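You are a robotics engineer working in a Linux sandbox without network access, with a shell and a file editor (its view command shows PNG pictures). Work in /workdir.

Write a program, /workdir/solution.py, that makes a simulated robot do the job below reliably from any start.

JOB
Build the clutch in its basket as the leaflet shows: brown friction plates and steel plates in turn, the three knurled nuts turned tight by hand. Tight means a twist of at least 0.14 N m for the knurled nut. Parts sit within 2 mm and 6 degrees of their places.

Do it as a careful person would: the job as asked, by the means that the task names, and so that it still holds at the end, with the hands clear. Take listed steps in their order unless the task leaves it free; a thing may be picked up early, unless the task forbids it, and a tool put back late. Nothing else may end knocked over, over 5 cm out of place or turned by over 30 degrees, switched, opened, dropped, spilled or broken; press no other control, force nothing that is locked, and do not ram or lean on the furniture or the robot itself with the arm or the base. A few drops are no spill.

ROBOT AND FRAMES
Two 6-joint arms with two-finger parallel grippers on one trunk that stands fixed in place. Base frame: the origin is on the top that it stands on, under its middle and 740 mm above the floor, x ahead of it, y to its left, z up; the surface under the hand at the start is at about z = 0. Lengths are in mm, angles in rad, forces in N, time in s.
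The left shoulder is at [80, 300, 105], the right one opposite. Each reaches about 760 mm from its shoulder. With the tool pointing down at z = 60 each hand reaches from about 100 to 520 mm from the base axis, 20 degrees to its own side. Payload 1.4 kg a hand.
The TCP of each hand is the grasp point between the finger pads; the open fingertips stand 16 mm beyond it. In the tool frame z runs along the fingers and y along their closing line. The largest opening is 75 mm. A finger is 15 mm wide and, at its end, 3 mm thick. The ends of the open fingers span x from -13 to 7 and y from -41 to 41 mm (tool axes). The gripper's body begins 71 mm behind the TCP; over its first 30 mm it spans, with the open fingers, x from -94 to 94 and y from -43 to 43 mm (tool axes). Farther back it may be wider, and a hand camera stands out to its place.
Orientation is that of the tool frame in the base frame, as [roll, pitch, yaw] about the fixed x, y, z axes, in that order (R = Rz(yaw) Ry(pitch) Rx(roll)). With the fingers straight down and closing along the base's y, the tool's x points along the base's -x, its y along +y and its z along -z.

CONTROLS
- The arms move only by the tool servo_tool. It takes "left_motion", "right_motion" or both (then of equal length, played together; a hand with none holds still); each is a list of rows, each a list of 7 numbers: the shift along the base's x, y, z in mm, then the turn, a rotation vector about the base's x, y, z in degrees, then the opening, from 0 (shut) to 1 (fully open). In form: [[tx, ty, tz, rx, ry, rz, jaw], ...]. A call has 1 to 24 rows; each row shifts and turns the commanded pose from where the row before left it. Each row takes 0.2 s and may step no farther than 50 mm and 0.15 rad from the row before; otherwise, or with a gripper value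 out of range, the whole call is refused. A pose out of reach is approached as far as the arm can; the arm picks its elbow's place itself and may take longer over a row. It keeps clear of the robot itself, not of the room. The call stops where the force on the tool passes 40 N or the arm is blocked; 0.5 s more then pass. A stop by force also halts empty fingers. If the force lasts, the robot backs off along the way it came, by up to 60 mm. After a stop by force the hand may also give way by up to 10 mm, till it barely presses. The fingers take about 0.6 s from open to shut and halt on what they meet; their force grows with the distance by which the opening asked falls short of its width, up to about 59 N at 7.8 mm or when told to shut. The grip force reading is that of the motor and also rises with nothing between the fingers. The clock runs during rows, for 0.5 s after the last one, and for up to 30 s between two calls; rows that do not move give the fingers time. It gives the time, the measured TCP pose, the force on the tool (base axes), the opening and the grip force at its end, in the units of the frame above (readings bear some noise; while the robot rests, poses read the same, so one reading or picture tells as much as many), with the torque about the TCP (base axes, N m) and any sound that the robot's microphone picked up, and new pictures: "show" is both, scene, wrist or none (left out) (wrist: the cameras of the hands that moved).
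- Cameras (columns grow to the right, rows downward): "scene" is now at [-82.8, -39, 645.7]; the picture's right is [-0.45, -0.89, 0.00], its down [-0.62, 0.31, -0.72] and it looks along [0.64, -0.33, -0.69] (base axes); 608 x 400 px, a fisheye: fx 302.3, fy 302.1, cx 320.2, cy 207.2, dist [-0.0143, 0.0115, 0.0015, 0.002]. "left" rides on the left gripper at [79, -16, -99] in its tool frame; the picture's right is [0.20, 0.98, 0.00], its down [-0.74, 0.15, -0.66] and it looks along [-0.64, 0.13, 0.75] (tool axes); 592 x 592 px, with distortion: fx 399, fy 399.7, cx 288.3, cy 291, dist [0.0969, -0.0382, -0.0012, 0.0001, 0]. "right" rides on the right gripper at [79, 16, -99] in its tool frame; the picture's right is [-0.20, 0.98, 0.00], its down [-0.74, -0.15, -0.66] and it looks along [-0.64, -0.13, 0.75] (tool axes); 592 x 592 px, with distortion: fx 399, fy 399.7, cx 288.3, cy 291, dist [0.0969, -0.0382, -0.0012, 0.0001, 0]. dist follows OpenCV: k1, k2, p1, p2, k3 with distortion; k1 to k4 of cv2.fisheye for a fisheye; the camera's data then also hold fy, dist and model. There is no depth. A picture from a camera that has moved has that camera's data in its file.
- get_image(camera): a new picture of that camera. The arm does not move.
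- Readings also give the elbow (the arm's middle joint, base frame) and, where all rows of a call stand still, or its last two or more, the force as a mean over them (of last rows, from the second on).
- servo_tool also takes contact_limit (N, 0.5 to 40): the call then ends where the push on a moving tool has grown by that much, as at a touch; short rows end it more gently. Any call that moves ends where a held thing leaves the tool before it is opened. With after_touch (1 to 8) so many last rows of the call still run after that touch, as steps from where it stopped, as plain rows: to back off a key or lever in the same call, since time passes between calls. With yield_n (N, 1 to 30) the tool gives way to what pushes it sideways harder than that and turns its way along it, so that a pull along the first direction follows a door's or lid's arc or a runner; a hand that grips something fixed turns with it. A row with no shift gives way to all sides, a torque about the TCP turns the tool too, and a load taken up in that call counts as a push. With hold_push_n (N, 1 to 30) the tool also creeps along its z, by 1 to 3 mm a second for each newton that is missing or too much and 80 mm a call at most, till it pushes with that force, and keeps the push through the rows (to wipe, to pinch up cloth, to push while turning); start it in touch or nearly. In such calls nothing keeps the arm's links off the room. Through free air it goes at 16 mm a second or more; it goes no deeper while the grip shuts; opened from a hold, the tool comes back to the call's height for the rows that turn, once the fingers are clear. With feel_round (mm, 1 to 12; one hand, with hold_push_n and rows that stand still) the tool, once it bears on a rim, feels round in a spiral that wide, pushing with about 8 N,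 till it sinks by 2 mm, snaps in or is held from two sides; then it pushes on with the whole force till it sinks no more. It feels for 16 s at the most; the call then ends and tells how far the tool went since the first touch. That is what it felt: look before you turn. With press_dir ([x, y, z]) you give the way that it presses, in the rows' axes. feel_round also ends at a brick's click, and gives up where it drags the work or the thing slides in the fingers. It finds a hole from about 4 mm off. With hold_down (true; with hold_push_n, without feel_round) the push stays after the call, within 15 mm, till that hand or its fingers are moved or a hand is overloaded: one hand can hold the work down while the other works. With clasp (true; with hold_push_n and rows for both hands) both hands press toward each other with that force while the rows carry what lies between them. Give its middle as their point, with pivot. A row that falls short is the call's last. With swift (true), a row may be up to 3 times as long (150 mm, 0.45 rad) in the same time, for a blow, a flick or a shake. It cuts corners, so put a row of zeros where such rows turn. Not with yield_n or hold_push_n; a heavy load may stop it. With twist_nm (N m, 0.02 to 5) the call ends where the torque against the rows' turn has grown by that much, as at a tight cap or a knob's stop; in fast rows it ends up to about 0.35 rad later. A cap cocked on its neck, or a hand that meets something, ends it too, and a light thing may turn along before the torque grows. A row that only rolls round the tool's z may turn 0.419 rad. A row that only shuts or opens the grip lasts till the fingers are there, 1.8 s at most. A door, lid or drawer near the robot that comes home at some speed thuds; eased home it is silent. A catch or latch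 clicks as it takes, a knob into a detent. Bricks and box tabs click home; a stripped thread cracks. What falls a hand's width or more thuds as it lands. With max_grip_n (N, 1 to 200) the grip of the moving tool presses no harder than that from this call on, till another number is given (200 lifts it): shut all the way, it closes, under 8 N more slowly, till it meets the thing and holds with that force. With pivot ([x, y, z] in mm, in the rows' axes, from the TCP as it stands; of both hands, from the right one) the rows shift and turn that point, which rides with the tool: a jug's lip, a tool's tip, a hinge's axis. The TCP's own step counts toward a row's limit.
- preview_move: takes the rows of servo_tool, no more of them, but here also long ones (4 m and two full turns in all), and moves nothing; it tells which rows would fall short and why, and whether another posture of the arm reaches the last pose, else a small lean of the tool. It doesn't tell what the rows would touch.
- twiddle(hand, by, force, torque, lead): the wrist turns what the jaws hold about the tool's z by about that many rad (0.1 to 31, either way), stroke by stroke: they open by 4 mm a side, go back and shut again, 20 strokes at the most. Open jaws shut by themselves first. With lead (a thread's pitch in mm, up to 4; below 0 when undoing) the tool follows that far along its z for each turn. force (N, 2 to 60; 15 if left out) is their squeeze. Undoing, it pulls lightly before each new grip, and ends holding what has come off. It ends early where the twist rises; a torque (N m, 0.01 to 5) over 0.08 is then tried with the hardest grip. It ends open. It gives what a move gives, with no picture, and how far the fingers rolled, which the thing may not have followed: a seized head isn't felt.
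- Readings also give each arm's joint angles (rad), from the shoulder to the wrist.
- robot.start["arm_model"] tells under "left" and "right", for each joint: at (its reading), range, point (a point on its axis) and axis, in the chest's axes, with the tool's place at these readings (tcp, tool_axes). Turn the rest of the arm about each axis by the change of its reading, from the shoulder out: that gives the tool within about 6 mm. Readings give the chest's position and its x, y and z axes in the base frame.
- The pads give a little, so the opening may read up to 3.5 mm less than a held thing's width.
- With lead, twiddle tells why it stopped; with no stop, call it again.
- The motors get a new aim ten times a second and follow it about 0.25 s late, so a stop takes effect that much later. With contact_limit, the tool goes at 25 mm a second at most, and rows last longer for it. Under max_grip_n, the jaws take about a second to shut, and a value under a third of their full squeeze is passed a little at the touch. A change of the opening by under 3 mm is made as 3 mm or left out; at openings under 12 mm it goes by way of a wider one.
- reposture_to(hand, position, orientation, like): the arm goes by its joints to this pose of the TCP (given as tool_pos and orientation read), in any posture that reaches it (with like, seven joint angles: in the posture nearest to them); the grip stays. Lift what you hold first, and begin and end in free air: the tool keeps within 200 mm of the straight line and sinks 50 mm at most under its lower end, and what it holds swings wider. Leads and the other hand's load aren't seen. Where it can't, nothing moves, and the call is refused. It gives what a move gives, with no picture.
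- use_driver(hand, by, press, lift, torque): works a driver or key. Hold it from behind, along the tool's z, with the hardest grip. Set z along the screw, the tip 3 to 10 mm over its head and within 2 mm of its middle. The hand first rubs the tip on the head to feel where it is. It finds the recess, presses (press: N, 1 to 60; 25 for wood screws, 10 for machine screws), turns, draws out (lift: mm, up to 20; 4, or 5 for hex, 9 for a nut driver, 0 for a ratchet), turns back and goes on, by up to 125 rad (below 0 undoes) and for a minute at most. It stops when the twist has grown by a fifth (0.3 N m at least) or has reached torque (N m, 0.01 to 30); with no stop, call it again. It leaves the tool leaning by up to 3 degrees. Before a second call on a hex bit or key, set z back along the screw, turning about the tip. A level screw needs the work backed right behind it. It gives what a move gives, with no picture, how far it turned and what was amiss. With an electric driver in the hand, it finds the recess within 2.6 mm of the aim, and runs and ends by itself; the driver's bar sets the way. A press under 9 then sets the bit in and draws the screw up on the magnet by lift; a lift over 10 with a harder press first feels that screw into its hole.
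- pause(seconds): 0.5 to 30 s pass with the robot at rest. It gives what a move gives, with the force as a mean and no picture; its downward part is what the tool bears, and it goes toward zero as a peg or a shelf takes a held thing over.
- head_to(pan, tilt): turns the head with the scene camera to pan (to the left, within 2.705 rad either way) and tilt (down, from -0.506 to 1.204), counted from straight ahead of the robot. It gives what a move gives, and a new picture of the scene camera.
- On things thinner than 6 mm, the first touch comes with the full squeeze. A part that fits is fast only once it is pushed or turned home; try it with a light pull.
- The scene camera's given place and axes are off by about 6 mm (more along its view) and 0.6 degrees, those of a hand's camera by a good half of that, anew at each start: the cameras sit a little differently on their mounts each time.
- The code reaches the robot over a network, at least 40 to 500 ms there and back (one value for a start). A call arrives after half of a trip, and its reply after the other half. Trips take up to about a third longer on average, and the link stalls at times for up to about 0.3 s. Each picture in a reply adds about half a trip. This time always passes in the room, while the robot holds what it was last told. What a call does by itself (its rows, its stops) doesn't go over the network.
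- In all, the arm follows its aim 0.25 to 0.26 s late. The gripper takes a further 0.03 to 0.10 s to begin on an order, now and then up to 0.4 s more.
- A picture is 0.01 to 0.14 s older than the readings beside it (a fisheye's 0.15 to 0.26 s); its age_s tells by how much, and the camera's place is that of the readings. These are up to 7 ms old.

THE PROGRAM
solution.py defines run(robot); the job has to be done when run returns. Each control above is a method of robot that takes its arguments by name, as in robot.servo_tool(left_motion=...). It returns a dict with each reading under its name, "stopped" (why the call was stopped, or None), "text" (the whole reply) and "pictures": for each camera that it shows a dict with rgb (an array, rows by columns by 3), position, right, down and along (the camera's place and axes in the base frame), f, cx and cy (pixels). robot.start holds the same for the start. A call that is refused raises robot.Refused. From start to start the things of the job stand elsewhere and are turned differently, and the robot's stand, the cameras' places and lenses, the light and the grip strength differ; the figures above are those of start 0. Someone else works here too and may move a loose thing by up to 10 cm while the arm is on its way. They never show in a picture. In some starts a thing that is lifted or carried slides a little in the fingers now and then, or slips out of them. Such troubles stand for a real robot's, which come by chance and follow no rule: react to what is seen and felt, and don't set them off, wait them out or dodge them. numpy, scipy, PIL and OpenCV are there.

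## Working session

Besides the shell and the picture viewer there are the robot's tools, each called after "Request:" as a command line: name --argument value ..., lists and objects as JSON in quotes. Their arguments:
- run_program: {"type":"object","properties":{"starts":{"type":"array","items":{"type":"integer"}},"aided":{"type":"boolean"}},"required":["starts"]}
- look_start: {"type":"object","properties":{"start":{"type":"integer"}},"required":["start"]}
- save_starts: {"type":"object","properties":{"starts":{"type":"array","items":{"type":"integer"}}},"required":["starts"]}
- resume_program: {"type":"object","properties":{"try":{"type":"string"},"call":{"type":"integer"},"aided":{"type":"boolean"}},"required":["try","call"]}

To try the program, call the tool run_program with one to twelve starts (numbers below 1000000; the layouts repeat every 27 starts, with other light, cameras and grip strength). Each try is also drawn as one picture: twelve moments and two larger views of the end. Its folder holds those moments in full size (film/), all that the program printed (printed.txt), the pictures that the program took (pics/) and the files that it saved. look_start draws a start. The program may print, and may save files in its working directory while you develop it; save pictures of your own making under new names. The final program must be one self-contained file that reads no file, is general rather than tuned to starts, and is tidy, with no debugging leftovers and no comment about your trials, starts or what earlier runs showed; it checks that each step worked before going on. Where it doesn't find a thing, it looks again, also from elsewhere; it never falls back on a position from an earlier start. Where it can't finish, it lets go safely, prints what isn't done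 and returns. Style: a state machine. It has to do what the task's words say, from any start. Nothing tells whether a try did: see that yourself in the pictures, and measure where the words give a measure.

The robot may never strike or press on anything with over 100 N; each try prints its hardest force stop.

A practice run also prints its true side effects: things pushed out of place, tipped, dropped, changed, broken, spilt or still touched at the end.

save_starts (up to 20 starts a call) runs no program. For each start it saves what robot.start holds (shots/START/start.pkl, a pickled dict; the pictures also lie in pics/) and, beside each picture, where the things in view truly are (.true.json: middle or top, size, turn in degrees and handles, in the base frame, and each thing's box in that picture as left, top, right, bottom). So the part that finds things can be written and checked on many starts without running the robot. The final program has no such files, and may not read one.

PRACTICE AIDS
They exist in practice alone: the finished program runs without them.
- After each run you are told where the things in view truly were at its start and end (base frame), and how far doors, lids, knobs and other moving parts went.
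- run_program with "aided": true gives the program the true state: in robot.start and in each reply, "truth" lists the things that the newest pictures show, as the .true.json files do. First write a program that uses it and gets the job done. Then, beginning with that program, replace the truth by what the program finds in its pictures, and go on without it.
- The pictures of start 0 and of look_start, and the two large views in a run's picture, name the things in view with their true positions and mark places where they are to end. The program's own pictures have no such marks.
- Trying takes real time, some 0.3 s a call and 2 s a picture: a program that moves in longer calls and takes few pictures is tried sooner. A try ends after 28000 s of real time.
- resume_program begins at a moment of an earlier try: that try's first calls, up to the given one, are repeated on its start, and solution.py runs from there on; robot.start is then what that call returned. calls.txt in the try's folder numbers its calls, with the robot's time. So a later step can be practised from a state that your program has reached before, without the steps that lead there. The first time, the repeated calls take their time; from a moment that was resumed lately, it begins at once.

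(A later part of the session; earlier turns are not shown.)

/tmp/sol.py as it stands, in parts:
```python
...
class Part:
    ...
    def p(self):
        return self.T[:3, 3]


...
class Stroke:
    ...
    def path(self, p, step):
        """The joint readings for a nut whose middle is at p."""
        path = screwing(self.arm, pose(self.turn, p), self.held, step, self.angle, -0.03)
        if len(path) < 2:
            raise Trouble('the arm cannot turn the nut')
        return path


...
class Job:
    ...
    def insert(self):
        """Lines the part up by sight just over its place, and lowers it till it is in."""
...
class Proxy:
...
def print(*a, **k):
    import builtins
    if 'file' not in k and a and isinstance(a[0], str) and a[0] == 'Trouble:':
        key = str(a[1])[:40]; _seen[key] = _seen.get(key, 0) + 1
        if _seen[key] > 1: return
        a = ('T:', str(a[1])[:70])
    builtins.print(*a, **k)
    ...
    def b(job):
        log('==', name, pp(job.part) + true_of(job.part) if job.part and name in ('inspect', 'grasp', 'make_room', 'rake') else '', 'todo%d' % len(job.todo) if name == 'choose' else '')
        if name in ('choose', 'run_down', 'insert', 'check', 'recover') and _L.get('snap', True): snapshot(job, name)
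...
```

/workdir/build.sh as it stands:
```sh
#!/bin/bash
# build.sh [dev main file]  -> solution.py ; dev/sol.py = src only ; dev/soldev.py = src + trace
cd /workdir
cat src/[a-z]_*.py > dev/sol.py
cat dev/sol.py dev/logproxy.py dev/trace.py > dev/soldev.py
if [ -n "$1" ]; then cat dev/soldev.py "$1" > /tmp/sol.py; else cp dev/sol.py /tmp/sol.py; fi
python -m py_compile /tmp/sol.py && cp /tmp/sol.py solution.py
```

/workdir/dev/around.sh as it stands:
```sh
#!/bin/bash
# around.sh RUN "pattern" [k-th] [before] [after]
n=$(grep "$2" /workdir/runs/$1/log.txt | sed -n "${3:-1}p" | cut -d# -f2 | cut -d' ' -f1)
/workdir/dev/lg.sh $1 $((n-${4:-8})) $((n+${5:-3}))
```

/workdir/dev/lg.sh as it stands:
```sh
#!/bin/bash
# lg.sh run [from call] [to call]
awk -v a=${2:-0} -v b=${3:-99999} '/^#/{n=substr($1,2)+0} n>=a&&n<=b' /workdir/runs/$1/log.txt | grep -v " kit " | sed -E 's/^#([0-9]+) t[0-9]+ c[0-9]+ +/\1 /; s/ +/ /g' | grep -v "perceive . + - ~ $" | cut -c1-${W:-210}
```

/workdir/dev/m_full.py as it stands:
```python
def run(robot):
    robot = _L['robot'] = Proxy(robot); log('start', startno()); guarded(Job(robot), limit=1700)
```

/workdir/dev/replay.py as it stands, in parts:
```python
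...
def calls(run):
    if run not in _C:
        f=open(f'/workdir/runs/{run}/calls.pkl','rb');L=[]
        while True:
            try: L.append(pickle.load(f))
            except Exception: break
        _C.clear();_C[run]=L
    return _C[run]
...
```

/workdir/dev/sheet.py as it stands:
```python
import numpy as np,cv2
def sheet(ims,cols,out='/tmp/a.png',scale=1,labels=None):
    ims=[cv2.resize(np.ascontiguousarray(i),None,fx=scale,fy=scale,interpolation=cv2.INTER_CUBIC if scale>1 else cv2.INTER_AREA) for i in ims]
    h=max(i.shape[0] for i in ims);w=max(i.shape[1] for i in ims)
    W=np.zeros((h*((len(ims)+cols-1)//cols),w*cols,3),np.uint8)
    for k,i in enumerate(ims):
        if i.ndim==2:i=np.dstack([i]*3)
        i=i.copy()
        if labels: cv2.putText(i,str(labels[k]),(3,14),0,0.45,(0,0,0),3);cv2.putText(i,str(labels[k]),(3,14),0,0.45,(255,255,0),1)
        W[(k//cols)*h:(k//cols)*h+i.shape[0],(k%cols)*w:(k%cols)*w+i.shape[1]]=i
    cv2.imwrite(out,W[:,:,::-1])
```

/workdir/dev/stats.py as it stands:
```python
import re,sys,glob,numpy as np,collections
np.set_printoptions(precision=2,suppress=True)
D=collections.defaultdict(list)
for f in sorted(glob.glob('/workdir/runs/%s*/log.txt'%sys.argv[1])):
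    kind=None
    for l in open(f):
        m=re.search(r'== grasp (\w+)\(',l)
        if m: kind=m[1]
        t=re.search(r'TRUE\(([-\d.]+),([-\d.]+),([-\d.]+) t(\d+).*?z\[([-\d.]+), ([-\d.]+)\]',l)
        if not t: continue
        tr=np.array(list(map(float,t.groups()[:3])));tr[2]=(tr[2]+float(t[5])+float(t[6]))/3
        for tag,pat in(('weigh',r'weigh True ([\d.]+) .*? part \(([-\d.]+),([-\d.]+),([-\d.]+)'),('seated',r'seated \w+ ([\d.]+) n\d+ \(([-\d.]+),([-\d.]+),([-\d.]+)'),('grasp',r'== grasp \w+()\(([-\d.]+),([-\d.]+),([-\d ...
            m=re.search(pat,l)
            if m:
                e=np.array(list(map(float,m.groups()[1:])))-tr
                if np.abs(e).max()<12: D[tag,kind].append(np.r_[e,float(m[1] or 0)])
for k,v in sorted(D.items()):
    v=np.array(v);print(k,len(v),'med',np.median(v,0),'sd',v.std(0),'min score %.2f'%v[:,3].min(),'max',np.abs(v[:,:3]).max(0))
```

Request:
resume_program --try "020_start110" --call 393 --aided true

```text
start 110: the program ran to its end; ended at 792 s after 33 calls; force stops 0; side effects: none; picture: runs/022_start110/film.png
truly, at the start (base frame, mm): friction plate middle [180.0, 65.0, 14.0], turned -90.0 degrees; steel clutch plate middle [180.0, -405.0, 13.0], turned -86.0 degrees; friction plate middle [180.0, -265.0, 14.0], turned -96.0 degrees; steel clutch plate middle [320.0, 65.0, 13.0], turned -78.0 degrees; friction plate middle [180.0, 205.0, 14.0], turned -102.0 degrees; steel clutch plate middle [320.0, -265.0, 13.0], turned -70.0 degrees; friction plate middle [320.0, 205.0, 14.0], turned -108.0 degrees; pressure plate middle [221.0, -426.0, 22.0], turned -41.0 degrees; release bearing middle [449.0, -45.0, 5.0], turned -148.0 degrees; clutch spring middle [543.0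, 208.0, 14.0], turned 87.0 degrees; spring retainer middle [425.0, 115.0, 22.0], turned -90.0 degrees; clutch spring middle [498.0, 218.0, 14.0], turned 88.0 degrees; clutch spring middle [422.0, -110.0, 14.0], turned 30.0 degrees; knurled nut middle [463.0, -142.0, 7.0], turned 54.0 degrees; knurled nut middle [487.0, -267.0, 7.0], turned -6.0 degrees; knurled nut middle [464.0, -398.0, 7.0], turned -44.0 degrees
truly, at the end (base frame, mm): friction plate middle [290.0, -100.0, 53.0], turned -152.0 degrees; friction plate middle [290.0, -100.0, 43.0], turned -92.0 degrees; pressure plate middle [291.0, -100.0, 65.0], turned 28.0 degrees; release bearing middle [291.0, -100.0, 75.0], turned 144.0 degrees; lifter pin middle [291.0, -100.0, 81.0], turned 116.0 degrees; clutch spring middle [278.0, -77.0, 75.0], turned 36.0 degrees; spring retainer middle [277.0, -122.0, 91.0], turned -85.0 degrees; clutch spring middle [276.0, -122.0, 75.0], turned 6.0 degrees; spring retainer middle [278.0, -76.0, 91.0], turned 165.0 degrees; clutch spring middle [317.0, -100.0, 75.0], turned 23.0 degrees; spring retainer middle [316.0, -101.0, 91.0], turned -171.0 degrees; knurled nut middle [463.0, -142.0, 7.0], turned 54.0 degrees; knurled nut middle [316.0, -101.0, 100.0], turned 29.0 degrees; clutch basket middle [290.0, -100.0, 55.0], turned -92.0 degrees; leaflet middle [612.0, -163.0, 133.0], turned -91.0 degrees
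Traceback (most recent call last):
  File "solution.py", line 2568, in guarded
    try: job.run()
         ~~~~~~~^^
  File "solution.py", line 1943, in run
    state = state()
  File "solution.py", line 2566, in <lambda>
    Job.choose = lambda j: choose(j) if j.robot.last['clock'] < limit else None
                                        ~~~~~~~~~~~~^^^^^^^^^
KeyError: 'clock'

calls 33 cpu 1 MB 114 todo 2 troubles []
```

```bash
cd /workdir; cut -c1-330 runs/022_start110/log.txt | head -30
```

```text
#0 t760 c0 == run_down  
#2 t763 c1    kit 0.54 n1128 shift 1.1 -0.9 0.1
#2 t763 c1    nut_height 93.2 -> 93.0 0.57 (26.4,-0.1,100.0 t1 y0) TRUE(27.0,0.0,100.0 t0 y59 z[93.0, 107.0]) turn 0.1
#5 t767 c1    CUT stopped in row 2 (right hand): the torque grew by the amount asked; the commanded pose is now the measured one
#6 t768 c1    stroke [93.04] deg 7 True tw -0.12 [1.1 1.4 1.7] [1.2 -3.0 -2.8|-12.1 -6.0 125.8]
#7 t769 c1    kit 0.55 n1055 shift -0.4 0.4 -0.2
#7 t769 c1    nut_height 93.0 -> 93.1 0.57 (26.3,-0.1,100.1 t1 y0) TRUE(27.0,0.0,100.0 t0 y73 z[93.0, 107.0]) turn 0.2
#7 t769 c1 == tighten  
#16 t776 c1    twists None mean 0.059 last8 0.059 [0.03 0.08 0.07 0.06 0.08 0.05 0.07 0.03] g 0.0 
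#18 t779 c1    grip 0 -> 18.7 tool (24.5,0.2,114.6 t179 y-16)
#30 t790 c1    twists 200 mean 0.268 last8 0.307 [0.21 0.15 0.2  0.2  0.22 0.25 0.4  0.36 0.42 0.34 0.2  0.26] g 51.2 
#33 t0 c1    CALL get_image {'camera': 'scene'} taken
#33 t0 c1 YAW [('knurled', 29.0, [316.0, -101.0, 100.0]), ('clutch ', -92.0, [290.0, -100.0, 55.0])]
#33 t0 c1 Traceback (most recent call last):
  File "solution.py", line 2568, in guarded
    try: job.run()
         ~~~~~~~^^
  File "solution.py", line 1943, in run
    state = state()
  File "solution.py", line 2566, in <lambda>
    Job.choose = lambda j: choose(j) if j.robot.last['clock'] < limit else None
                                        ~~~~~~~~~~~~^^^^^^^^^
KeyError: 'clock'

#33 t0 c1 parts S(0.1,0.8,39.9 t0 y0)s2.0 PP(1.1,-0.1,63.9 t0 y1)s2.1 nut(172.5,-42.4,7.0 t1 y-1)s2.0 nut(194.7,-167.6,8.2 t3 y-180)s1.1 nut(26.3,-0.1,100.1 t1 y0)s2.3 pin(0.2,-0.0,82.0 t1 y0)s2.4 S(-0.3,0.5,45.4 t0 y0)s2.0 F(0.2,0.3,48.2 t0 y0)s2.2 bear(0.2,-0.1,75.4 t1 y0)s2.4 ret(26.6,-0.1,90.7 t2 y0)s2.7 ret(-12.9,22.8,91.5 
```

```bash
cd /workdir; W=200 dev/around.sh 020_start111 "does not go into" 1 32 22 | grep -v " kit " | head -70
```

```text
217 grip 0 -> 24.8 tool (175.4,-49.5,17.5 t179 y-100)
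219 weigh True 0.65 [-0.5 0.0 -0.3|-0.1 -1.4 -0.0] part (173.4,-48.8,50.4 t5 y79) w24.8 F [ 2. 1.2 -0.7] TRUE(173.0,-48.0,49.0 t4 y153 z[43.0, 56.0])
219 == carry 
220 == insert 
221 weigh True 0.59 [0.1 0.0 0.2|-0.1 0.9 -0.0] part (0.1,0.6,119.5 t8 y-7) w24.8 F [-0.3 -0.7 0.4] TRUE(0.0,1.0,119.0 t7 y68 z[112.0, 126.0])
223 weigh True 0.51 [-0.1 0.2 0.0|-1.3 0.5 -0.0] part (-0.1,0.1,82.8 t1 y-7) w24.8 F [0.2 0.3 0.2] TRUE(0.0,0.0,82.0 t1 y67 z[77.0, 88.0])
225 weigh True 0.53 [0.0 -0.2 0.0|0.8 -0.6 0.0] part (1.5,-0.5,79.8 t1 y-7) w24.8 F [1.8 1.3 3.3] TRUE(2.0,0.0,79.0 t1 y67 z[74.0, 85.0])
228 weigh True 0.52 [0.1 0.1 0.1|0.1 1.7 -0.0] part (-0.8,1.1,83.1 t2 y-7) w24.8 F [ 0.5 -0.1 0.8] TRUE(-1.0,1.0,83.0 t1 y68 z[77.0, 88.0])
230 weigh True 0.53 [-0.1 0.1 -0.0|-1.0 -1.0 -0.0] part (-0.6,0.7,79.5 t2 y-7) w24.8 F [1.8 1.5 4.1] TRUE(-1.0,1.0,79.0 t0 y67 z[74.0, 84.0])
233 weigh True 0.53 [-0.0 -0.0 0.0|-0.1 -0.2 -0.0] part (0.0,-0.7,81.0 t0 y-7) w24.8 F [-0.9 -1.3 -0.8] TRUE(0.0,-1.0,81.0 t1 y67 z[75.0, 86.0])
235 weigh True 0.53 [-0.0 -0.1 0.0|0.6 -0.1 0.0] part (-0.6,-0.0,79.8 t0 y-7) w24.8 F [1.5 0.5 3.7] TRUE(0.0,0.0,80.0 t1 y67 z[74.0, 85.0])
238 weigh True 0.51 [0.1 0.1 0.1|-0.3 1.1 -0.0] part (0.6,1.3,81.1 t1 y-7) w24.8 F [ 0.6 0.3 -0.1] TRUE(1.0,1.0,81.0 t1 y68 z[76.0, 86.0])
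240 weigh True 0.52 [-0.0 -0.1 -0.0|0.7 -0.9 0.0] part (0.8,0.6,79.7 t1 y-7) w24.8 F [1.8 1.8 4.9] TRUE(1.0,1.0,79.0 t1 y68 z[74.0, 85.0])
243 weigh True 0.52 [-0.1 0.1 -0.0|-0.4 -0.2 -0.0] part (0.7,0.8,81.0 t1 y-6) w24.8 F [-0.2 1.3 1.3] TRUE(1.0,1.0,81.0 t0 y68 z[76.0, 86.0])
245 weigh True 0.54 [-0.0 -0.1 0.0|0.6 -0.6 0.0] part (0.8,0.5,79.6 t1 y-7) w24.8 F [1.6 0.5 3.1] TRUE(1.0,1.0,79.0 t1 y67 z[74.0, 85.0])
246 !! TROUBLE the release bearing does not go into its place
246 == recover 
248 weigh True 0.60 [0.1 -0.0 0.1|-0.4 1.0 -0.0] part (-0.1,-1.4,120.4 t6 y-7) w24.8 F [-0.2 1.2 0.6] TRUE(0.0,-1.0,120.0 t5 y67 z[114.0, 127.0])
248 == carry 
249 == put_down 
250 weigh True 0.68 [0.0 -0.1 -0.0|1.0 0.3 0.0] part (-128.1,49.7,49.1 t1 y64) w24.8 F [ 0.3 0. -0.7] TRUE(-129.0,51.0,49.0 t1 y138 z[44.0, 55.0])
252 grip 35 -> 34.6 tool (-129.7,50.4,17.3 t179 y-116)
254 == choose todo11
254 == inspect bear(-129.7,49.9,5.0 t0 y64)s2.3TRUE(-131.0,50.0,5.0 t0 y138 z[0.0, 10.0]) 
254 plan bear(-129.7,49.9,5.0 t0 y64)s2.3 r cost 4.9 slant 0 w26 held [ 0.5 0. 15.5] q [1.11 0.27 1.95 1.02 1.56 0.02] -> seat (0.0,0.0,77.5 t0 y-7)
256 == grasp bear(-129.7,49.9,4.9 t0 y64)s2.2TRUE(-131.0,50.0,5.0 t0 y138 z[0.0, 10.0]) 
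260 grip 0 -> 24.4 tool (-130.1,50.2,19.4 t180 y-116)
262 weigh True 0.67 [0.1 0.1 0.1|-0.4 -0.7 -0.0] part (-129.6,48.7,46.1 t0 y64) w24.4 F [-0.3 0.4 -0.6] TRUE(-131.0,49.0,46.0 t0 y138 z[41.0, 51.0])
262 == carry 
263 == insert 
264 weigh True 0.58 [0.0 0.0 0.0|-0.2 -0.0 -0.0] part (-0.8,0.4,118.5 t8 y-7) w24.4 F [-1.1 -0.5 -0.4] TRUE(-1.0,1.0,118.0 t7 y68 z[111.0, 125.0])
266 weigh True 0.53 [0.1 0.1 0.0|-0.2 1.1 -0.0] part (0.8,0.7,83.6 t1 y-7) w24.4 F [-0.3 0.3 0.1] TRUE(1.0,1.0,83.0 t0 y67 z[78.0, 88.0])
268 weigh True 0.57 [-0.0 0.1 -0.0|-0.7 -0.9 -0.0] part (1.5,-0.7,79.7 t1 y-7) w24.4 F [ 2.1 -0.5 5.1] TRUE(2.0,-1.0,79.0 t1 y67 z[74.0, 85.0])
```

```bash
cd /workdir && for k in 1 2; do W=200 dev/around.sh 020_start113 "did not get round the knurled" $k 8 3; done; W=200 dev/around.sh 020_start113 "did not get round the pressure" 1 8 3; python dev/stats.py 020 2>/dev/null | head -40
```

```text
482 == choose todo2
482 == inspect nut(195.4,-229.9,7.0 t1 y-0)s1.5TRUE none 
482 plan nut(195.4,-229.9,7.0 t1 y-0)s1.5 r cost 37.2 slant 45 w20 held [ 5.32 0. 14.15] q [ 0.08 1.05 0.8 0.43 1.56 -0.01] -> spot (-130.0,-50.0,7.0 t0 y-54)
484 perceive r + - ~ nut(193.1,-228.1,6.8 t2 y13)s2.7
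484 == grasp nut(193.1,-228.1,6.8 t2 y13)s2.7TRUE(204.5,-223.5,7.0 t0 y90 z[0.0, 14.0]) 
489 !! TROUBLE the fingers did not get round the knurled nut
489 == recover 
490 == choose todo2
490 == inspect nut(102.4,-256.8,9.2 t36 y172)s2.1TRUE(204.5,-223.5,7.0 t0 y90 z[0.0, 14.0]) 
490 plan nut(102.4,-256.8,9.2 t36 y172)s2.1 r cost 6.0 slant 0 w20 held [ 0.5 0. 17. ] q [-0.27 1.1 0.78 0.88 1.01 1.83] -> seat (-13.2,22.9,107.3 t0 y16)
492 == grasp nut(102.6,-256.6,9.3 t40 y171)s2.1TRUE(111.4,-252.9,9.0 t39 y90 z[-3.0, 22.0]) 
489 !! TROUBLE the fingers did not get round the knurled nut
489 == recover 
490 == choose todo2
490 == inspect nut(102.4,-256.8,9.2 t36 y172)s2.1TRUE(204.5,-223.5,7.0 t0 y90 z[0.0, 14.0]) 
490 plan nut(102.4,-256.8,9.2 t36 y172)s2.1 r cost 6.0 slant 0 w20 held [ 0.5 0. 17. ] q [-0.27 1.1 0.78 0.88 1.01 1.83] -> seat (-13.2,22.9,107.3 t0 y16)
492 == grasp nut(102.6,-256.6,9.3 t40 y171)s2.1TRUE(111.4,-252.9,9.0 t39 y90 z[-3.0, 22.0]) 
497 !! TROUBLE the fingers did not get round the knurled nut
497 == recover 
498 == choose todo2
498 == inspect nut(193.1,-228.1,6.8 t2 y13)s2.7TRUE(204.5,-223.5,7.0 t0 y90 z[0.0, 14.0]) 
498 plan nut(193.1,-228.1,6.8 t2 y13)s2.7 r cost 38.2 slant 45 w20 held [ 7.79 0. 16.62] q [ 0.08 1.07 0.72 0.51 1.56 -0.01] -> spot (-130.0,-50.0,7.0 t0 y-54)
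500 perceive r + - ~ nut(194.9,-226.1,6.8 t2 y15)s2.7
500 == grasp nut(194.9,-226.1,6.8 t2 y15)s2.7TRUE(204.5,-223.5,7.0 t0 y90 z[0.0, 14.0]) 
111 grip 61 -> 59.8 tool (-1.1,0.2,74.8 t179 y130)
112 == check 
113 seated F 0.63 n0 (-0.4,-0.2,47.9 t0 y-0) off [-0.4 -0.2 -0.1|-0.3 -0.3 -0.1] TRUE(-0.0,-0.0,48.0 t0 y-150 z[46.0, 50.0]) turn -0.0
113 == choose todo14
113 == inspect PP(-59.7,-283.5,20.5 t12 y122)s1.3TRUE(-60.1,-283.5,20.0 t12 y-88 z[-4.0, 45.0]) 
113 plan PP(-59.7,-283.5,20.5 t12 y122)s1.3 r cost 3.3 slant 22 w31 held [ 4.05 -0. 17.19] q [-0.27 0.9 0.87 0.97 1.57 -0.61] -> spot (-230.0,-150.0,10.0 t0 y162)
115 == grasp PP(-59.8,-283.4,20.9 t12 y122)s2.2TRUE(-60.1,-283.5,20.0 t12 y-88 z[-4.0, 45.0]) 
119 !! TROUBLE the fingers did not get round the pressure plate
119 == recover 
120 == choose todo14
120 == inspect PP(-59.8,-283.4,20.9 t12 y122)s2.2TRUE(-60.1,-283.5,20.0 t12 y-88 z[-4.0, 45.0]) 
120 plan PP(-59.8,-283.4,20.9 t12 y122)s2.2 r cost 3.6 slant 30 w31 held [ 5.3 0. 16.98] q [-0.31 0.86 0.93 0.96 1.36 -0.98] -> spot (-230.0,-150.0,10.0 t0 y162)
122 == grasp PP(-60.0,-283.3,20.8 t12 y122)s2.3TRUE(-60.1,-283.5,20.0 t12 y-88 z[-4.0, 45.0]) 
('grasp', 'F') 52 med [0.   0.   0.23 0.  ] sd [0.47 0.28 0.53 0.  ] min score 0.00 max [2.6  0.8  2.93]
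('grasp', 'PP') 21 med [ 0.3  -0.1  -0.67  0.  ] sd [0.43 0.74 0.67 0.  ] min score 0.00 max [1.4 2.2 1.8]
('grasp', 'S') 38 med [ 0.2  0.  -0.2  0. ] sd [0.13 0.23 0.34 0.  ] min score 0.00 max [0.4 0.5 0.8]
('grasp', 'bear') 13 med [ 0.  -0.2 -0.1  0. ] sd [0.48 0.41 0.05 0.  ] min score 0.00 max [1.3 0.7 0.1]
('grasp', 'nut') 42 med [-0.4  -0.45  0.    0.  ] sd [3.13 2.81 0.23 0.  ] min score 0.00 max [11.4  8.3  1.2]
('grasp', 'pin') 12 med [ 0.1  -0.1  -0.13  0.  ] sd [0.67 0.94 0.03 0.  ] min score 0.00 max [1.4  3.2  0.23]
('grasp', 'ret') 37 med [-0.1  0.1  0.   0. ] sd [0.11 0.3  0.1  0.  ] min score 0.00 max [0.4 0.8 0.6]
('grasp', 'spr') 38 med [-0.2   0.45 -0.1   0.  ] sd [1.45 1.62 0.2  0.  ] min score 0.00 max [5.3 7.3 1.1]
('nut_h', 'nut') 8 med [ 0.    0.65 -0.05  0.62] sd [0.81 0.36 0.32 0.02] min score 0.59 max [1.2 0.9 0.7]
('seated', 'F') 48 med [ 0.   -0.05  0.02  0.63] sd [0.28 0.35 0.33 0.04] min score 0.53 max [0.7  0.7  1.63]
('seated', 'PP') 12 med [ 0.55 -0.1  -0.9   0.62] sd [0.39 0.37 0.22 0.04] min score 0.54 max [1.2 0.7 1.3]
('seated', 'S') 36 med [ 0.2   0.1  -0.05  0.68] sd [0.34 0.31 0.37 0.03] min score 0.61 max [0.7 0.7 0.7]
('seated', 'bear') 12 med [ 0.2   0.   -0.3   0.65] sd [0.4  0.32 0.43 0.03] min score 0.58 max [1.1 0.6 0.8]
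('seated', 'pin') 12 med [-0.05 -0.05  0.15  0.62] sd [0.67 0.59 0.53 0.05] min score 0.53 max [1.4 1.3 1. ]
('seated', 'ret') 36 med [0.4  0.   0.2  0.64] sd [0.38 0.41 0.41 0.04] min score 0.50 max [1.  0.8 1.4]
('seated', 'spr') 36 med [0.05 0.1  0.4  0.69] sd [0.4  0.42 0.6  0.04] min score 0.47 max [1.  1.  1.3]
('weigh', 'F') 195 med [0.   0.   0.2  0.66] sd [0.33 0.4  0.34 0.02] min score 0.59 max [1.1  1.2  2.27]
('weigh', 'PP') 65 med [ 0.3  -0.3  -0.1   0.58] sd [0.49 0.43 0.52 0.04] min score 0.46 max [1.3 1.3 1.8]
('weigh', 'S') 149 med [ 0.3   0.   -0.17  0.58] sd [0.32 0.42 0.29 0.03] min score 0.49 max [0.9 1.2 0.9]
('weigh', 'bear') 64 med [-0.2   0.    0.27  0.58] sd [0.49 0.39 0.54 0.06] min score 0.49 max [1.4 1.3 1.3]
('weigh', 'nut') 61 med [-0.5   0.   -0.03  0.59] sd [2.39 2.99 0.56 0.05] min score 0.38 max [ 9.7 10.1  1.8]
('weigh', 'pin') 52 med [0.   0.1  0.42 0.64] sd [0.62 0.67 0.59 0.07] min score 0.49 max [1.7  3.4  1.97]
('weigh', 'ret') 146 med [ 0.3   0.2  -0.05  0.61] sd [0.48 0.46 0.6  0.07] min score 0.40 max [1.4  2.   1.77]
('weigh', 'spr') 148 med [0.1  0.2  0.1  0.61] sd [0.87 0.95 0.67 0.05] min score 0.44 max [5.2 5.7 2. ]
```

```bash
cd /workdir && W=200 dev/lg.sh 020_start111 268 290 | grep -v " kit " | head -24;  W=200 dev/lg.sh 020_start111 210 217 | grep -v " kit "; for d in runs/019_* runs/020_*; do echo -n "$(basename $d): "; awk '/== insert/{on=1; s=""} /weigh True/&&on{ match($0,/part \([^)]*\)/); s=s" "substr($0,RSTART+5,RLENGTH-5)} /seated bear/{print s; s=""} /== check/{on=0}' $d/log.txt | sed 's/ t[0-9]* y[-0-9]*//g' | cut -c1-200; done; sed -n '/^BEARING/,/^PIN/p' src/b_shapes.py;  sed -n '/^def pressure_shape/,/^$/p' src/b_shapes.py
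```

```text
268 weigh True 0.57 [-0.0 0.1 -0.0|-0.7 -0.9 -0.0] part (1.5,-0.7,79.7 t1 y-7) w24.4 F [ 2.1 -0.5 5.1] TRUE(2.0,-1.0,79.0 t1 y67 z[74.0, 85.0])
271 weigh True 0.54 [0.0 -0.0 -0.0|0.1 0.2 0.0] part (0.1,1.0,82.4 t0 y-7) w24.4 F [ 1.1 -0.4 -0.8] TRUE(0.0,1.0,82.0 t2 y67 z[76.0, 87.0])
273 weigh True 0.57 [-0.1 -0.0 -0.0|-0.3 -1.0 -0.0] part (-0.7,0.4,77.6 t1 y-7) w24.4 F [2.3 0.9 3.5] TRUE(0.0,0.0,77.0 t1 y67 z[72.0, 83.0])
274 grip 35 -> 35.3 tool (0.0,1.8,91.9 t179 y173)
275 == check 
276 seated bear 0.58 n0 (-0.0,-0.2,74.8 t0 y-0) off [-0.0 -0.2 0.3|0.1 -0.5 -0.0] TRUE(0.0,0.0,75.0 t0 y67 z[70.0, 80.0]) turn -0.1
276 == choose todo10
276 == inspect pin(16.2,-392.8,10.2 t1 y-2)s1.1TRUE none 
276 plan pin(16.2,-392.8,10.2 t1 y-2)s1.1 r cost 0.8 slant 0 w15 held [ 0.5 0. 17.25] q [-0.61 0.43 1.71 1.08 1.59 0.03] -> seat (0.0,0.0,80.8 t0 y113)
278 == grasp pin(16.5,-393.1,10.2 t1 y-2)s2.2TRUE(16.0,-393.0,10.0 t0 y-60 z[0.0, 21.0]) 
281 grip 0 -> 13.5 tool (16.8,-393.9,27.1 t178 y145)
283 weigh True 0.74 [-0.9 0.0 -0.5|-0.4 1.2 0.0] part (16.3,-392.1,51.5 t1 y-35) w13.5 F [-0.9 -0.3 -1.2] TRUE(16.0,-392.0,51.0 t1 y-60 z[40.0, 61.0])
283 == carry 
284 == insert 
285 weigh True 0.62 [-0.1 0.0 0.1|-0.1 -0.1 0.0] part (0.4,3.7,123.9 t8 y8) w13.5 F [1.3 2.1 1. ] TRUE(0.0,4.0,123.0 t8 y-16 z[112.0, 135.0])
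287 weigh True 0.57 [0.1 -0.1 0.1|0.4 0.3 -0.0] part (1.1,0.2,94.2 t0 y9) w13.5 F [0.5 0.5 0.3] TRUE(1.0,1.0,94.0 t0 y-16 z[83.0, 104.0])
289 weigh True 0.63 [0.3 0.2 0.3|-1.0 2.3 0.1] part (-0.2,-0.6,81.1 t3 y8) w13.5 F [2.4 2.6 2.8] TRUE(0.0,0.0,81.0 t0 y-16 z[71.0, 91.0])
290 grip 24 -> 24.4 tool (-0.2,-0.6,98.0 t179 y-172)
211 == grasp bear(175.5,-49.3,4.9 t1 y2)s2.2TRUE(176.0,-49.0,5.0 t0 y154 z[0.0, 10.0]) 
217 grip 0 -> 24.8 tool (175.4,-49.5,17.5 t179 y-100)
019_start100:  (1.0,-0.0,119.6) (0.7,0.7,81.8) (-0.3,0.3,77.1)
019_start104:  (-0.5,-0.8,118.4) (0.4,0.2,83.1) (-0.1,-0.5,77.4)
019_start109:  (0.3,-1.6,119.6) (0.4,-0.6,81.2) (0.0,0.1,78.0)
019_start85:  (0.9,0.6,118.3) (0.7,-0.3,84.9) (1.1,-0.8,78.6)
019_start88:  (-1.1,0.9,118.4) (-0.7,-0.7,80.4) (-0.2,0.6,77.6)
019_start89:  (2.2,2.0,120.8) (-2.1,0.2,81.9) (-0.6,0.9,77.1)
019_start90:  (1.4,-3.8,117.2) (0.4,-0.1,81.0) (-0.5,-0.2,75.9)
019_start92:  (2.0,1.7,122.4) (-0.1,0.0,80.9) (0.4,-0.3,76.9)
019_start93:  (0.1,1.9,120.5) (-0.7,0.7,82.5) (-0.8,-0.3,76.4)
019_start95:  (-0.5,-0.5,120.6) (-0.5,-0.3,83.2) (0.6,0.2,77.3)
019_start96:  (-0.4,-0.1,119.5) (0.4,-0.8,83.7) (-0.2,0.5,77.4)
019_start97:  (-0.5,-0.6,120.8) (-0.8,0.1,80.6) (-0.4,-0.0,76.4)
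020_start108:  (-0.6,0.3,119.6) (-0.4,0.1,84.1) (-0.6,0.5,76.6)
020_start110:  (0.6,-0.2,116.9) (0.4,-1.7,82.1) (-0.7,0.2,78.1)
020_start111:  (-0.8,0.4,118.5) (0.8,0.7,83.6) (1.5,-0.7,79.7) (0.1,1.0,82.4) (-0.7,0.4,77.6)
020_start113:  (-3.1,0.1,120.2) (-0.7,0.4,82.7) (-0.7,-1.5,78.3)
020_start114:  (0.7,-0.7,119.1) (0.2,-0.5,82.9) (-0.4,0.0,77.7)
020_start118:  (1.4,-1.3,121.1) (-0.2,-1.1,78.7) (-0.8,0.1,76.5)
020_start121:  (-0.9,0.7,117.7) (0.8,-1.7,83.2) (-0.4,0.8,77.2)
020_start125:  (-1.0,-2.0,119.4) (0.6,-0.7,83.5) (-0.6,0.2,75.8)
020_start126:  (-1.0,-1.0,118.5) (-0.1,2.0,85.4) (0.3,0.7,79.3)
020_start128:  (-0.7,1.8,118.6) (0.3,1.2,82.5) (0.4,-0.3,76.9)
020_start129:  (-0.4,0.5,117.0) (0.4,0.3,84.4) (-0.3,-0.1,77.3)
020_start130:  (0.5,0.8,118.0) (0.6,1.4,83.7) (-0.6,-0.5,77.3)
BEARING = Kind('release bearing', 1, turned(
    [(4.9, -5), (12.3, -5), (13, -4.4), (13, 4.4), (12.9, 5), (10.6, 5), (7.3, 5), (4.9, 5), (4.9, -5)], (0, 1, 4, 5, 6, 7))
    .circle(10.6, -5).circle(7.3, -5), 13, 5, 'metal', (5.5, 7.5, 3.8), (13, 0))
PIN = Kind('lifter pin', 1, turned(
def pressure_shape():
    s = Shape().lathe([(0, -10), (51, -10), (51, -4), (15.7, -4), (15.7, 10), (14.3, 10), (13.3, 9), (13.3, 5), (0, 5)],
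                      (1, 2, 3, 4, 5))
    for post in POSTS:
        s.circle(5.55, -4, post[:2])
    return s
```

```bash
cd /workdir && cat > /tmp/slips.py <<'E'
import sys,glob,re; sys.path.insert(0,'/workdir/dev')
from replay import *
for d in sorted(sum([glob.glob('/workdir/runs/%s*'%p) for p in sys.argv[1:]],[])):
    run=d.split('/')[-1]
    try: C=calls(run)
    except Exception: continue
    if not C: continue
    tr=next((b for c in C if isinstance(c[2],dict) for b in c[2].get('truth') or [] if isinstance(b,dict) and 'basket' in b['name']),None)
    K=np.array(tr['centre'][:2]) if tr else np.zeros(2)
    for i,c in enumerate(C):
        r=c[2]
        if isinstance(r,dict) and r.get('stopped') and 'held thing' in r['stopped']:
            h='right' if 'right_motion' in c[1] else 'left'
            j=i-1
            while j>0 and not (C[j][1].get('max_grip_n')==200): j-=1
            p0=np.array(C[j][2][h+'_tool_pos']); p=np.array(r[h+'_tool_pos'])
            print(run,i,'calls since grip',i-j,'dt %.1f'%(r['clock']-C[j][2]['clock']),'w',C[j][2][h+'_width'],'moved',p-p0,'from basket %.0f'%norm(p[:2]-K),r['stopped'][:16])
E
python /tmp/slips.py 014 015 016 017 018 019 020; grep -a -c "not in the fingers\|has slid\|has left" runs/01[6-9]_*/log.txt runs/020_*/log.txt | grep -v ":0"
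```

```text
017_start77 137 calls since grip 3 dt 4.3 w 14.8 moved [ -6.   53.4 118.7] from basket 157 stopped in row 4
017_start77 303 calls since grip 3 dt 6.1 w 14.8 moved [ -70.1 -279.9  181.5] from basket 243 stopped in row 1
019_start109 181 calls since grip 10 dt 17.8 w 70.8 moved [ -27.3 -303.    77.7] from basket 1 stopped in row 3
019_start97 170 calls since grip 1 dt 2.4 w 17.4 moved [-3.4  1.  37.2] from basket 449 stopped in row 6
020_start108 62 calls since grip 3 dt 5.0 w 14.7 moved [ -2.6 -38.4 117.8] from basket 109 stopped in row 4
020_start108 138 calls since grip 3 dt 4.9 w 17.5 moved [ 7.5 -1.1 95.1] from basket 173 stopped in row 3
020_start108 197 calls since grip 1 dt 1.4 w 16.4 moved [ 0.4  2.5 20.8] from basket 176 stopped in row 4
020_start113 182 calls since grip 3 dt 5.0 w 30.9 moved [ 17.5  31.2 103.4] from basket 253 stopped in row 4
runs/016_start27/log.txt:1
runs/016_start35/log.txt:25
runs/016_start45/log.txt:1
runs/016_start53/log.txt:2
runs/017_start61/log.txt:23
runs/017_start65/log.txt:25
runs/017_start66/log.txt:1
runs/017_start68/log.txt:3
runs/017_start73/log.txt:25
runs/017_start82/log.txt:25
runs/019_start109/log.txt:2
runs/019_start97/log.txt:1
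runs/020_start108/log.txt:1
runs/020_start110/log.txt:1
```

```bash
cd /workdir && sed -i 's/limit=1700/limit=2600/' dev/m_full.py && ./build.sh dev/m_full.py && rm -rf keep/src_023 && cp -r src keep/src_023 && (timeout 500 python dev/dry.py 13 2>&1 | tail -5 | cut -c1-200); df -h /workdir | tail -1; du -sh runs
```

```text
                      ~~~~~~~~~~~~~~~~~~~~~^^^^^^^^^^^^^^^^^^^^^^^^^^^^^^^^^^^^^^^^^^^^
  File "/workdir/dev/dry.py", line 20, in servo_tool
    assert norm(row[:3])<=50 and norm(radians(row[3:6]))<=(.45 if kw.get('swift') else .15) and 0<=row[6]<=1,row
           ^^^^^^^^^^^^^^^^^^^^^^^^^^^^^^^^^^^^^^^^^^^^^^^^^^^^^^^^^^^^^^^^^^^^^^^^^^^^^^^^^^^^^^^^^^^^^^^^^
AssertionError: [0.06159575734665168, 0.042666423671136045, -0.023873241463746808, 6.132222297499389e-12, 6.025771382059263e-12, -8.594366926962362, 0.48]
/dev/vda        252G   12G   70G  14% /
9.5G	runs
```

```bash
cd /workdir; ls; cat build.sh; wc -l src/*; grep -n "def twists" -A40 src/h_job.py
```

```text
build.sh
dev
keep
pics
runs
shots
solution.py
src
start0
#!/bin/bash
# build.sh [dev main file]  -> solution.py ; dev/sol.py = src only ; dev/soldev.py = src + trace
cd /workdir
cat src/[a-z]_*.py > dev/sol.py
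cat dev/sol.py dev/logproxy.py dev/trace.py > dev/soldev.py
if [ -n "$1" ]; then cat dev/soldev.py "$1" > /tmp/sol.py; else cp dev/sol.py /tmp/sol.py; fi
python -m py_compile /tmp/sol.py && cp /tmp/sol.py solution.py
   106 src/a_geometry.py
   271 src/b_shapes.py
   213 src/c_vision.py
   191 src/d_arm.py
   454 src/e_plan.py
   313 src/f_find.py
   335 src/g_world.py
   549 src/h_job.py
  2432 total
425:    def twists(self, height, force=None):
426-        """Makes a stroke in short steps, and gives the twist at the wrist after each."""
427-        self.wind_back(height, force)
428-        for q in self.stroke_path(height, 0.15)[1:]:
429-            self.arm.play([q], 0)
430-            if self.arm.cut_short:
431-                self.arm.grip(NUT_FREE)
432-                raise Trouble('the nut could not be turned')
433-            yield self.arm.twist
434-
435-    def nut_height(self, height):
436-        """Sees how high the nut, thought to be at a height, stands on its stud."""
437-        world, part, step = self.world, self.part, self.todo[0]
438-        part.T = step.pose(world.fixture.basket, height)
439-        view = world.look(self.arm)
440-        fit = refit(view, part, spread(1, 2, 0.7, 1))
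441-        part.T = view.ranged(fit.T, part.p, spread(0.3, 3, 0, 0))
442-        if fit.score < 0.33 or not sits(part, step.pose(world.fixture.basket), 8):
443-            raise Trouble('the nut is not to be seen on its stud')
444-        return part.p[2] - NUT.half
445-
446-    def run_down(self):
447-        """Turns the nut down with light, long strokes till it meets its retainer."""
448-        world, arm, step = self.world, self.world.right, self.todo[0]
449-        height = self.part.p[2] - NUT.half
450-        self.engage(arm)
451-        self.stroke, arm.jaw = Stroke(arm, step.pose(world.fixture.basket, height)[:3, 3]), NUT_FREE
452-        q = min(self.stroke_path(height, 0.1), key=lambda q: abs(q[5] - arm.q[5]))
453-        if norm(gap(arm.tool(q), arm.tool())[:2]) > 12:
454-            self.travel(arm, raised(arm, q, 25))
455-        arm.glide(lifted(arm.tool(q), 6), arm.tool(q))
456-        height, idle = self.nut_height(height), 0
457-        while idle < 3:
458-            gone, stopped = 0.0, False
459-            for _ in range(8):
460-                if not stopped and gone < np.clip(height - step.floor + 0.5, 1, 2.6):
461-                    down, stopped = self.spin(height - gone)
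462-                    gone += down
463-            before, height = height, self.nut_height(height - gone)
464-            if height < step.floor + 1.5 and (stopped or before - height < 0.4):
465-                return self.tighten
```

```bash
cd /workdir; cat src/d_arm.py
```

```text
# ---------------------------------------------------------------- the arms

# The joints' ranges, less a nearly straight elbow, which the arm follows poorly, and a turn toward the trunk.
LOWEST = np.array([-2.583, -1.536, 0.52, -1.536, 0.035, -2.059])
HIGHEST = np.array([1.9, 2.059, 3.054, 1.536, 3.107, 2.059])
OPEN = 75.0
ROWS = 24

# An arm's errors: its stand (6), its joints' zeros (6), their sag (3), its hand (6), and what changes from place to place (6).
ERROR_SIZES = np.r_[12, 12, 8, radians([0.7, 0.7, 1.2]), radians([2.5] * 6), radians([0.5] * 3),
                    2, 2, 2, radians([0.6] * 3), 0.8, 0.8, 0.8, radians([0.25] * 3)]
LOCAL = slice(21, 27)


class Arm:
    """One arm: its kinematics, what has been learnt of their errors, and its moves."""

    def __init__(self, robot, hand):
        self.robot, self.hand, self.sign = robot, hand, 1 if hand == 'right' else -1
        self.foot = np.array([60.0, -300 * self.sign, 105])
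        self.stand = pose()         # the robot's base frame in the fixture's frame
        self.errors, self.cov = np.zeros(27), np.diag(ERROR_SIZES ** 2)
        self.mount = None           # the camera in the tool frame
        self.calibrated = False
        self.jaw = OPEN
        self.q = self.cut_short = None
        self.refused = []           # postures that the robot has stopped short of
        self.read(robot.start)
        self.aim = self.reading     # where the commands so far would bring the tool, as it is read

    # -- the arm as it is read

    def chain(self, q):
        """The places of shoulder, elbow and both wrist joints, and the tool's pose, in the base frame."""
        R = rz(self.sign * q[0])
        joints = [self.foot + R @ [20, 0, 0]]
        for angle, link in zip(q[1:4], ([0, 0, 264], [-60, 0, 245], [0, 0, 74])):
            R = R @ ry(angle)
            joints.append(joints[-1] + R @ link)
        R = R @ rx(self.sign * (q[4] - pi / 2)) @ rz(self.sign * q[5])
        return np.array(joints), pose(R, joints[-1] + R @ [44, 0, 166.3])

    def angles(self, T):
        """Joint angles for a tool pose in the base frame; beyond reach the elbow comes out straight."""
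        R = T[:3, :3]
        wrist = T[:3, 3] - R @ [44, 0, 166.3] - self.foot
        azimuth = np.arctan2(wrist[1], wrist[0])
        local = rz(-azimuth) @ R
        lean, pitch = -np.arcsin(np.clip(local[1, 2], -1, 1)), np.arctan2(local[0, 2], local[2, 2]) % (2 * pi)
        rest = rx(-lean) @ ry(-pitch) @ local
        u, v = np.hypot(*wrist[:2]) - 20 - 74 * sin(pitch), wrist[2] - 74 * cos(pitch)
        forearm = np.hypot(60, 245)
        bend = np.arccos(np.clip((u * u + v * v - 264 ** 2 - forearm ** 2) / (2 * 264 * forearm), -1, 1))
        shoulder = np.arctan2(u, v) - np.arctan2(forearm * sin(bend), 264 + forearm * cos(bend))
        elbow = bend + np.arctan2(60, 245)
        return np.array([self.sign * azimuth, shoulder, elbow, pitch - shoulder - elbow,
                         pi / 2 + self.sign * lean, self.sign * np.arctan2(rest[1, 0], rest[0, 0])])

    def read(self, reply):
        roll, pitch, yaw = reply[self.hand + '_orientation']
        reading = pose(rz(yaw) @ ry(pitch) @ rx(roll), reply[self.hand + '_tool_pos'])
        if self.q is not None:
            self.forget(norm(gap(self.reading, reading) * [1, 1, 1, 150, 150, 150]))
        self.reading, self.q = reading, self.angles(reading)
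        self.width, self.force = reply[self.hand + '_width'], np.array(reply[self.hand + '_ft_force'])
        self.twist = -reading[:3, 2] @ reply[self.hand + '_moment']
        return reply

    # -- the arm as it truly stands

    @staticmethod
    def bent(q, errors):
        """How far the joints truly stand from their readings."""
        hand, forearm, upper_arm = 150 * sin(q[1:4].sum()), 250 * sin(q[1] + q[2] - 0.24), 264 * sin(q[1])
        levers = np.array([upper_arm + forearm + hand, forearm + hand, hand]) / 400
        return errors[6:12] + np.r_[0, errors[12:15] * levers, 0, 0]

    def ends(self, errors):
        return nudge(self.stand, errors[:6]), nudge(pose(), errors[15:21] + errors[LOCAL])

    def tool(self, q=None, errors=None):
        """The tool's true pose at the readings q."""
        q, errors = self.q if q is None else q, self.errors if errors is None else errors
        stand, hand = self.ends(errors)
        return stand @ self.chain(q + self.bent(q, errors))[1] @ hand

    def joints(self, q):
        return apply(self.ends(self.errors)[0], self.chain(q + self.bent(q, self.errors))[0])

    def base(self):
        return apply(self.ends(self.errors)[0], self.foot)

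    def solve(self, T, margin=0.04):
        """The readings at which the tool truly has the pose T, or None."""
        stand, hand = self.ends(self.errors)
        true = self.angles(inv(stand) @ T @ inv(hand))
        q = true - self.bent(true - self.bent(true, self.errors), self.errors)
        within = np.all(q > LOWEST + margin) and np.all(q < HIGHEST - margin) and true[2] > 0.27
        return q if within else None

    def facing(self, p, pitch=0, roll=0):
        """A tool pose at p, leaning away from the arm's base by pitch degrees."""
        out = np.asarray(p, float) - self.base()
        return pose(rz(np.arctan2(out[1], out[0])) @ ry(-radians(pitch)) @ rz(radians(roll)) @ DOWN, p)

    def forget(self, travel):
        """What was learnt for one place fades as the arm moves on."""
        fade = np.ones(27)
        fade[LOCAL] = np.exp(-0.03 - travel / 120) if travel > 0.3 else 1
        self.errors = self.errors * fade
        self.cov = self.cov * np.outer(fade, fade) + np.diag((1 - fade ** 2) * ERROR_SIZES ** 2)

    def sensitivity(self):
        """How each error moves the fixture as the hand's camera sees it."""
        back = inv(self.tool())
        return np.array([gap(pose(), self.tool(errors=self.errors + 1e-4 * e) @ back) for e in np.eye(27)]).T / -1e-4

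    def learn(self, J, fit):
        """Takes in where a picture shows the fixture."""
        S, gain, info = J @ self.cov @ J.T, self.cov @ J.T, 0.05 * fit.info
        self.errors = self.errors + gain @ np.linalg.solve(S, gap(pose(), fit.T))
        self.cov = self.cov - gain @ info @ inv(S @ info + np.eye(6)) @ gain.T
        self.cov = (self.cov + self.cov.T) / 2

    # -- moves

    def play(self, path, trust=0.35, **options):
        """Runs through the joint readings in path, a row for each; with no path it stands still for a row.

        The joints trail their command. A share (trust) of what they then lack is taken as lasting, and is
        made up for in the next move.
        """
        poses = [self.chain(q)[1] for q in path] or [self.aim]
        while True:
            part, poses = poses[:ROWS], poses[ROWS:]
            steps = [gap(a, b) for a, b in zip([self.aim] + part, part)]
            rows = [[*map(float, np.r_[d[:3], np.degrees(d[3:])]), self.jaw / OPEN] for d in steps]
            reply = self.read(self.robot.servo_tool(**{self.hand + '_motion': rows}, **options))
            self.cut_short = reply['stopped'] or next((str(reply[k]) for k in reply if 'out of reach' in k), None)
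            self.aim = self.reading if self.cut_short else part[-1]
            if self.cut_short or not poses:
                self.aim = nudge(self.aim, trust * gap(self.aim, self.reading))
                return reply

    def between(self, a, b, step, turn=0.138):
        """Joint readings from a to b, so that the tool steps no farther than step (mm) and turn (rad)."""
        poses = [self.chain(a + t * (b - a))[1] for t in np.linspace(0, 1, 9)]
        steps = np.array([gap(A, B) for A, B in zip(poses, poses[1:])])
        n = int(max(8 * norm(steps[:, :3], axis=1).max() / step, 8 * norm(steps[:, 3:], axis=1).max() / turn,
                    250 * abs(b[2] - a[2]) / step)) + 1
        return [a + (b - a) * (k + 1) / n for k in range(n)]

    def follow(self, route, step=42, **options):
        """Goes through the joint readings of a route."""
        legs = zip([self.angles(self.aim)] + route, route)
        return self.play([q for a, b in legs for q in self.between(a, b, step)], **options)

    def glide(self, *goals, step=12, **options):
        """Goes in straight lines through true poses."""
        start, route = self.tool(self.angles(self.aim)), []
        for goal in goals:
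            d = gap(start, goal)
            n = int(max(norm(d[:3]) / step, norm(d[3:]) / 0.12)) + 1
            route += [self.solve(nudge(start, d * (k + 1) / n), -0.01) for k in range(n)]
            start = goal
        if route[-1] is None:
            raise Trouble('the %s arm cannot reach that far' % self.hand)
        return self.follow([q for q in route if q is not None], **options)

    def settle(self, goal, sideways, upward, tries=3):
        """Works off what the soft joints leave between the tool and its goal."""
        for _ in range(tries):
            d = gap(goal, self.tool())
            if norm(d[:2]) < sideways and abs(d[2]) < upward and norm(d[3:]) < radians(1):
                break
            self.aim = nudge(self.aim, 0.5 * gap(self.aim, self.reading))
            self.glide(goal)

    def grip(self, width, **options):
        self.jaw = float(np.clip(width, 0, OPEN))
        return self.play([], 0, **options)


class Trouble(Exception):
    """A step did not work."""


class NoWay(Trouble):
    """There is no free way to a posture."""
```

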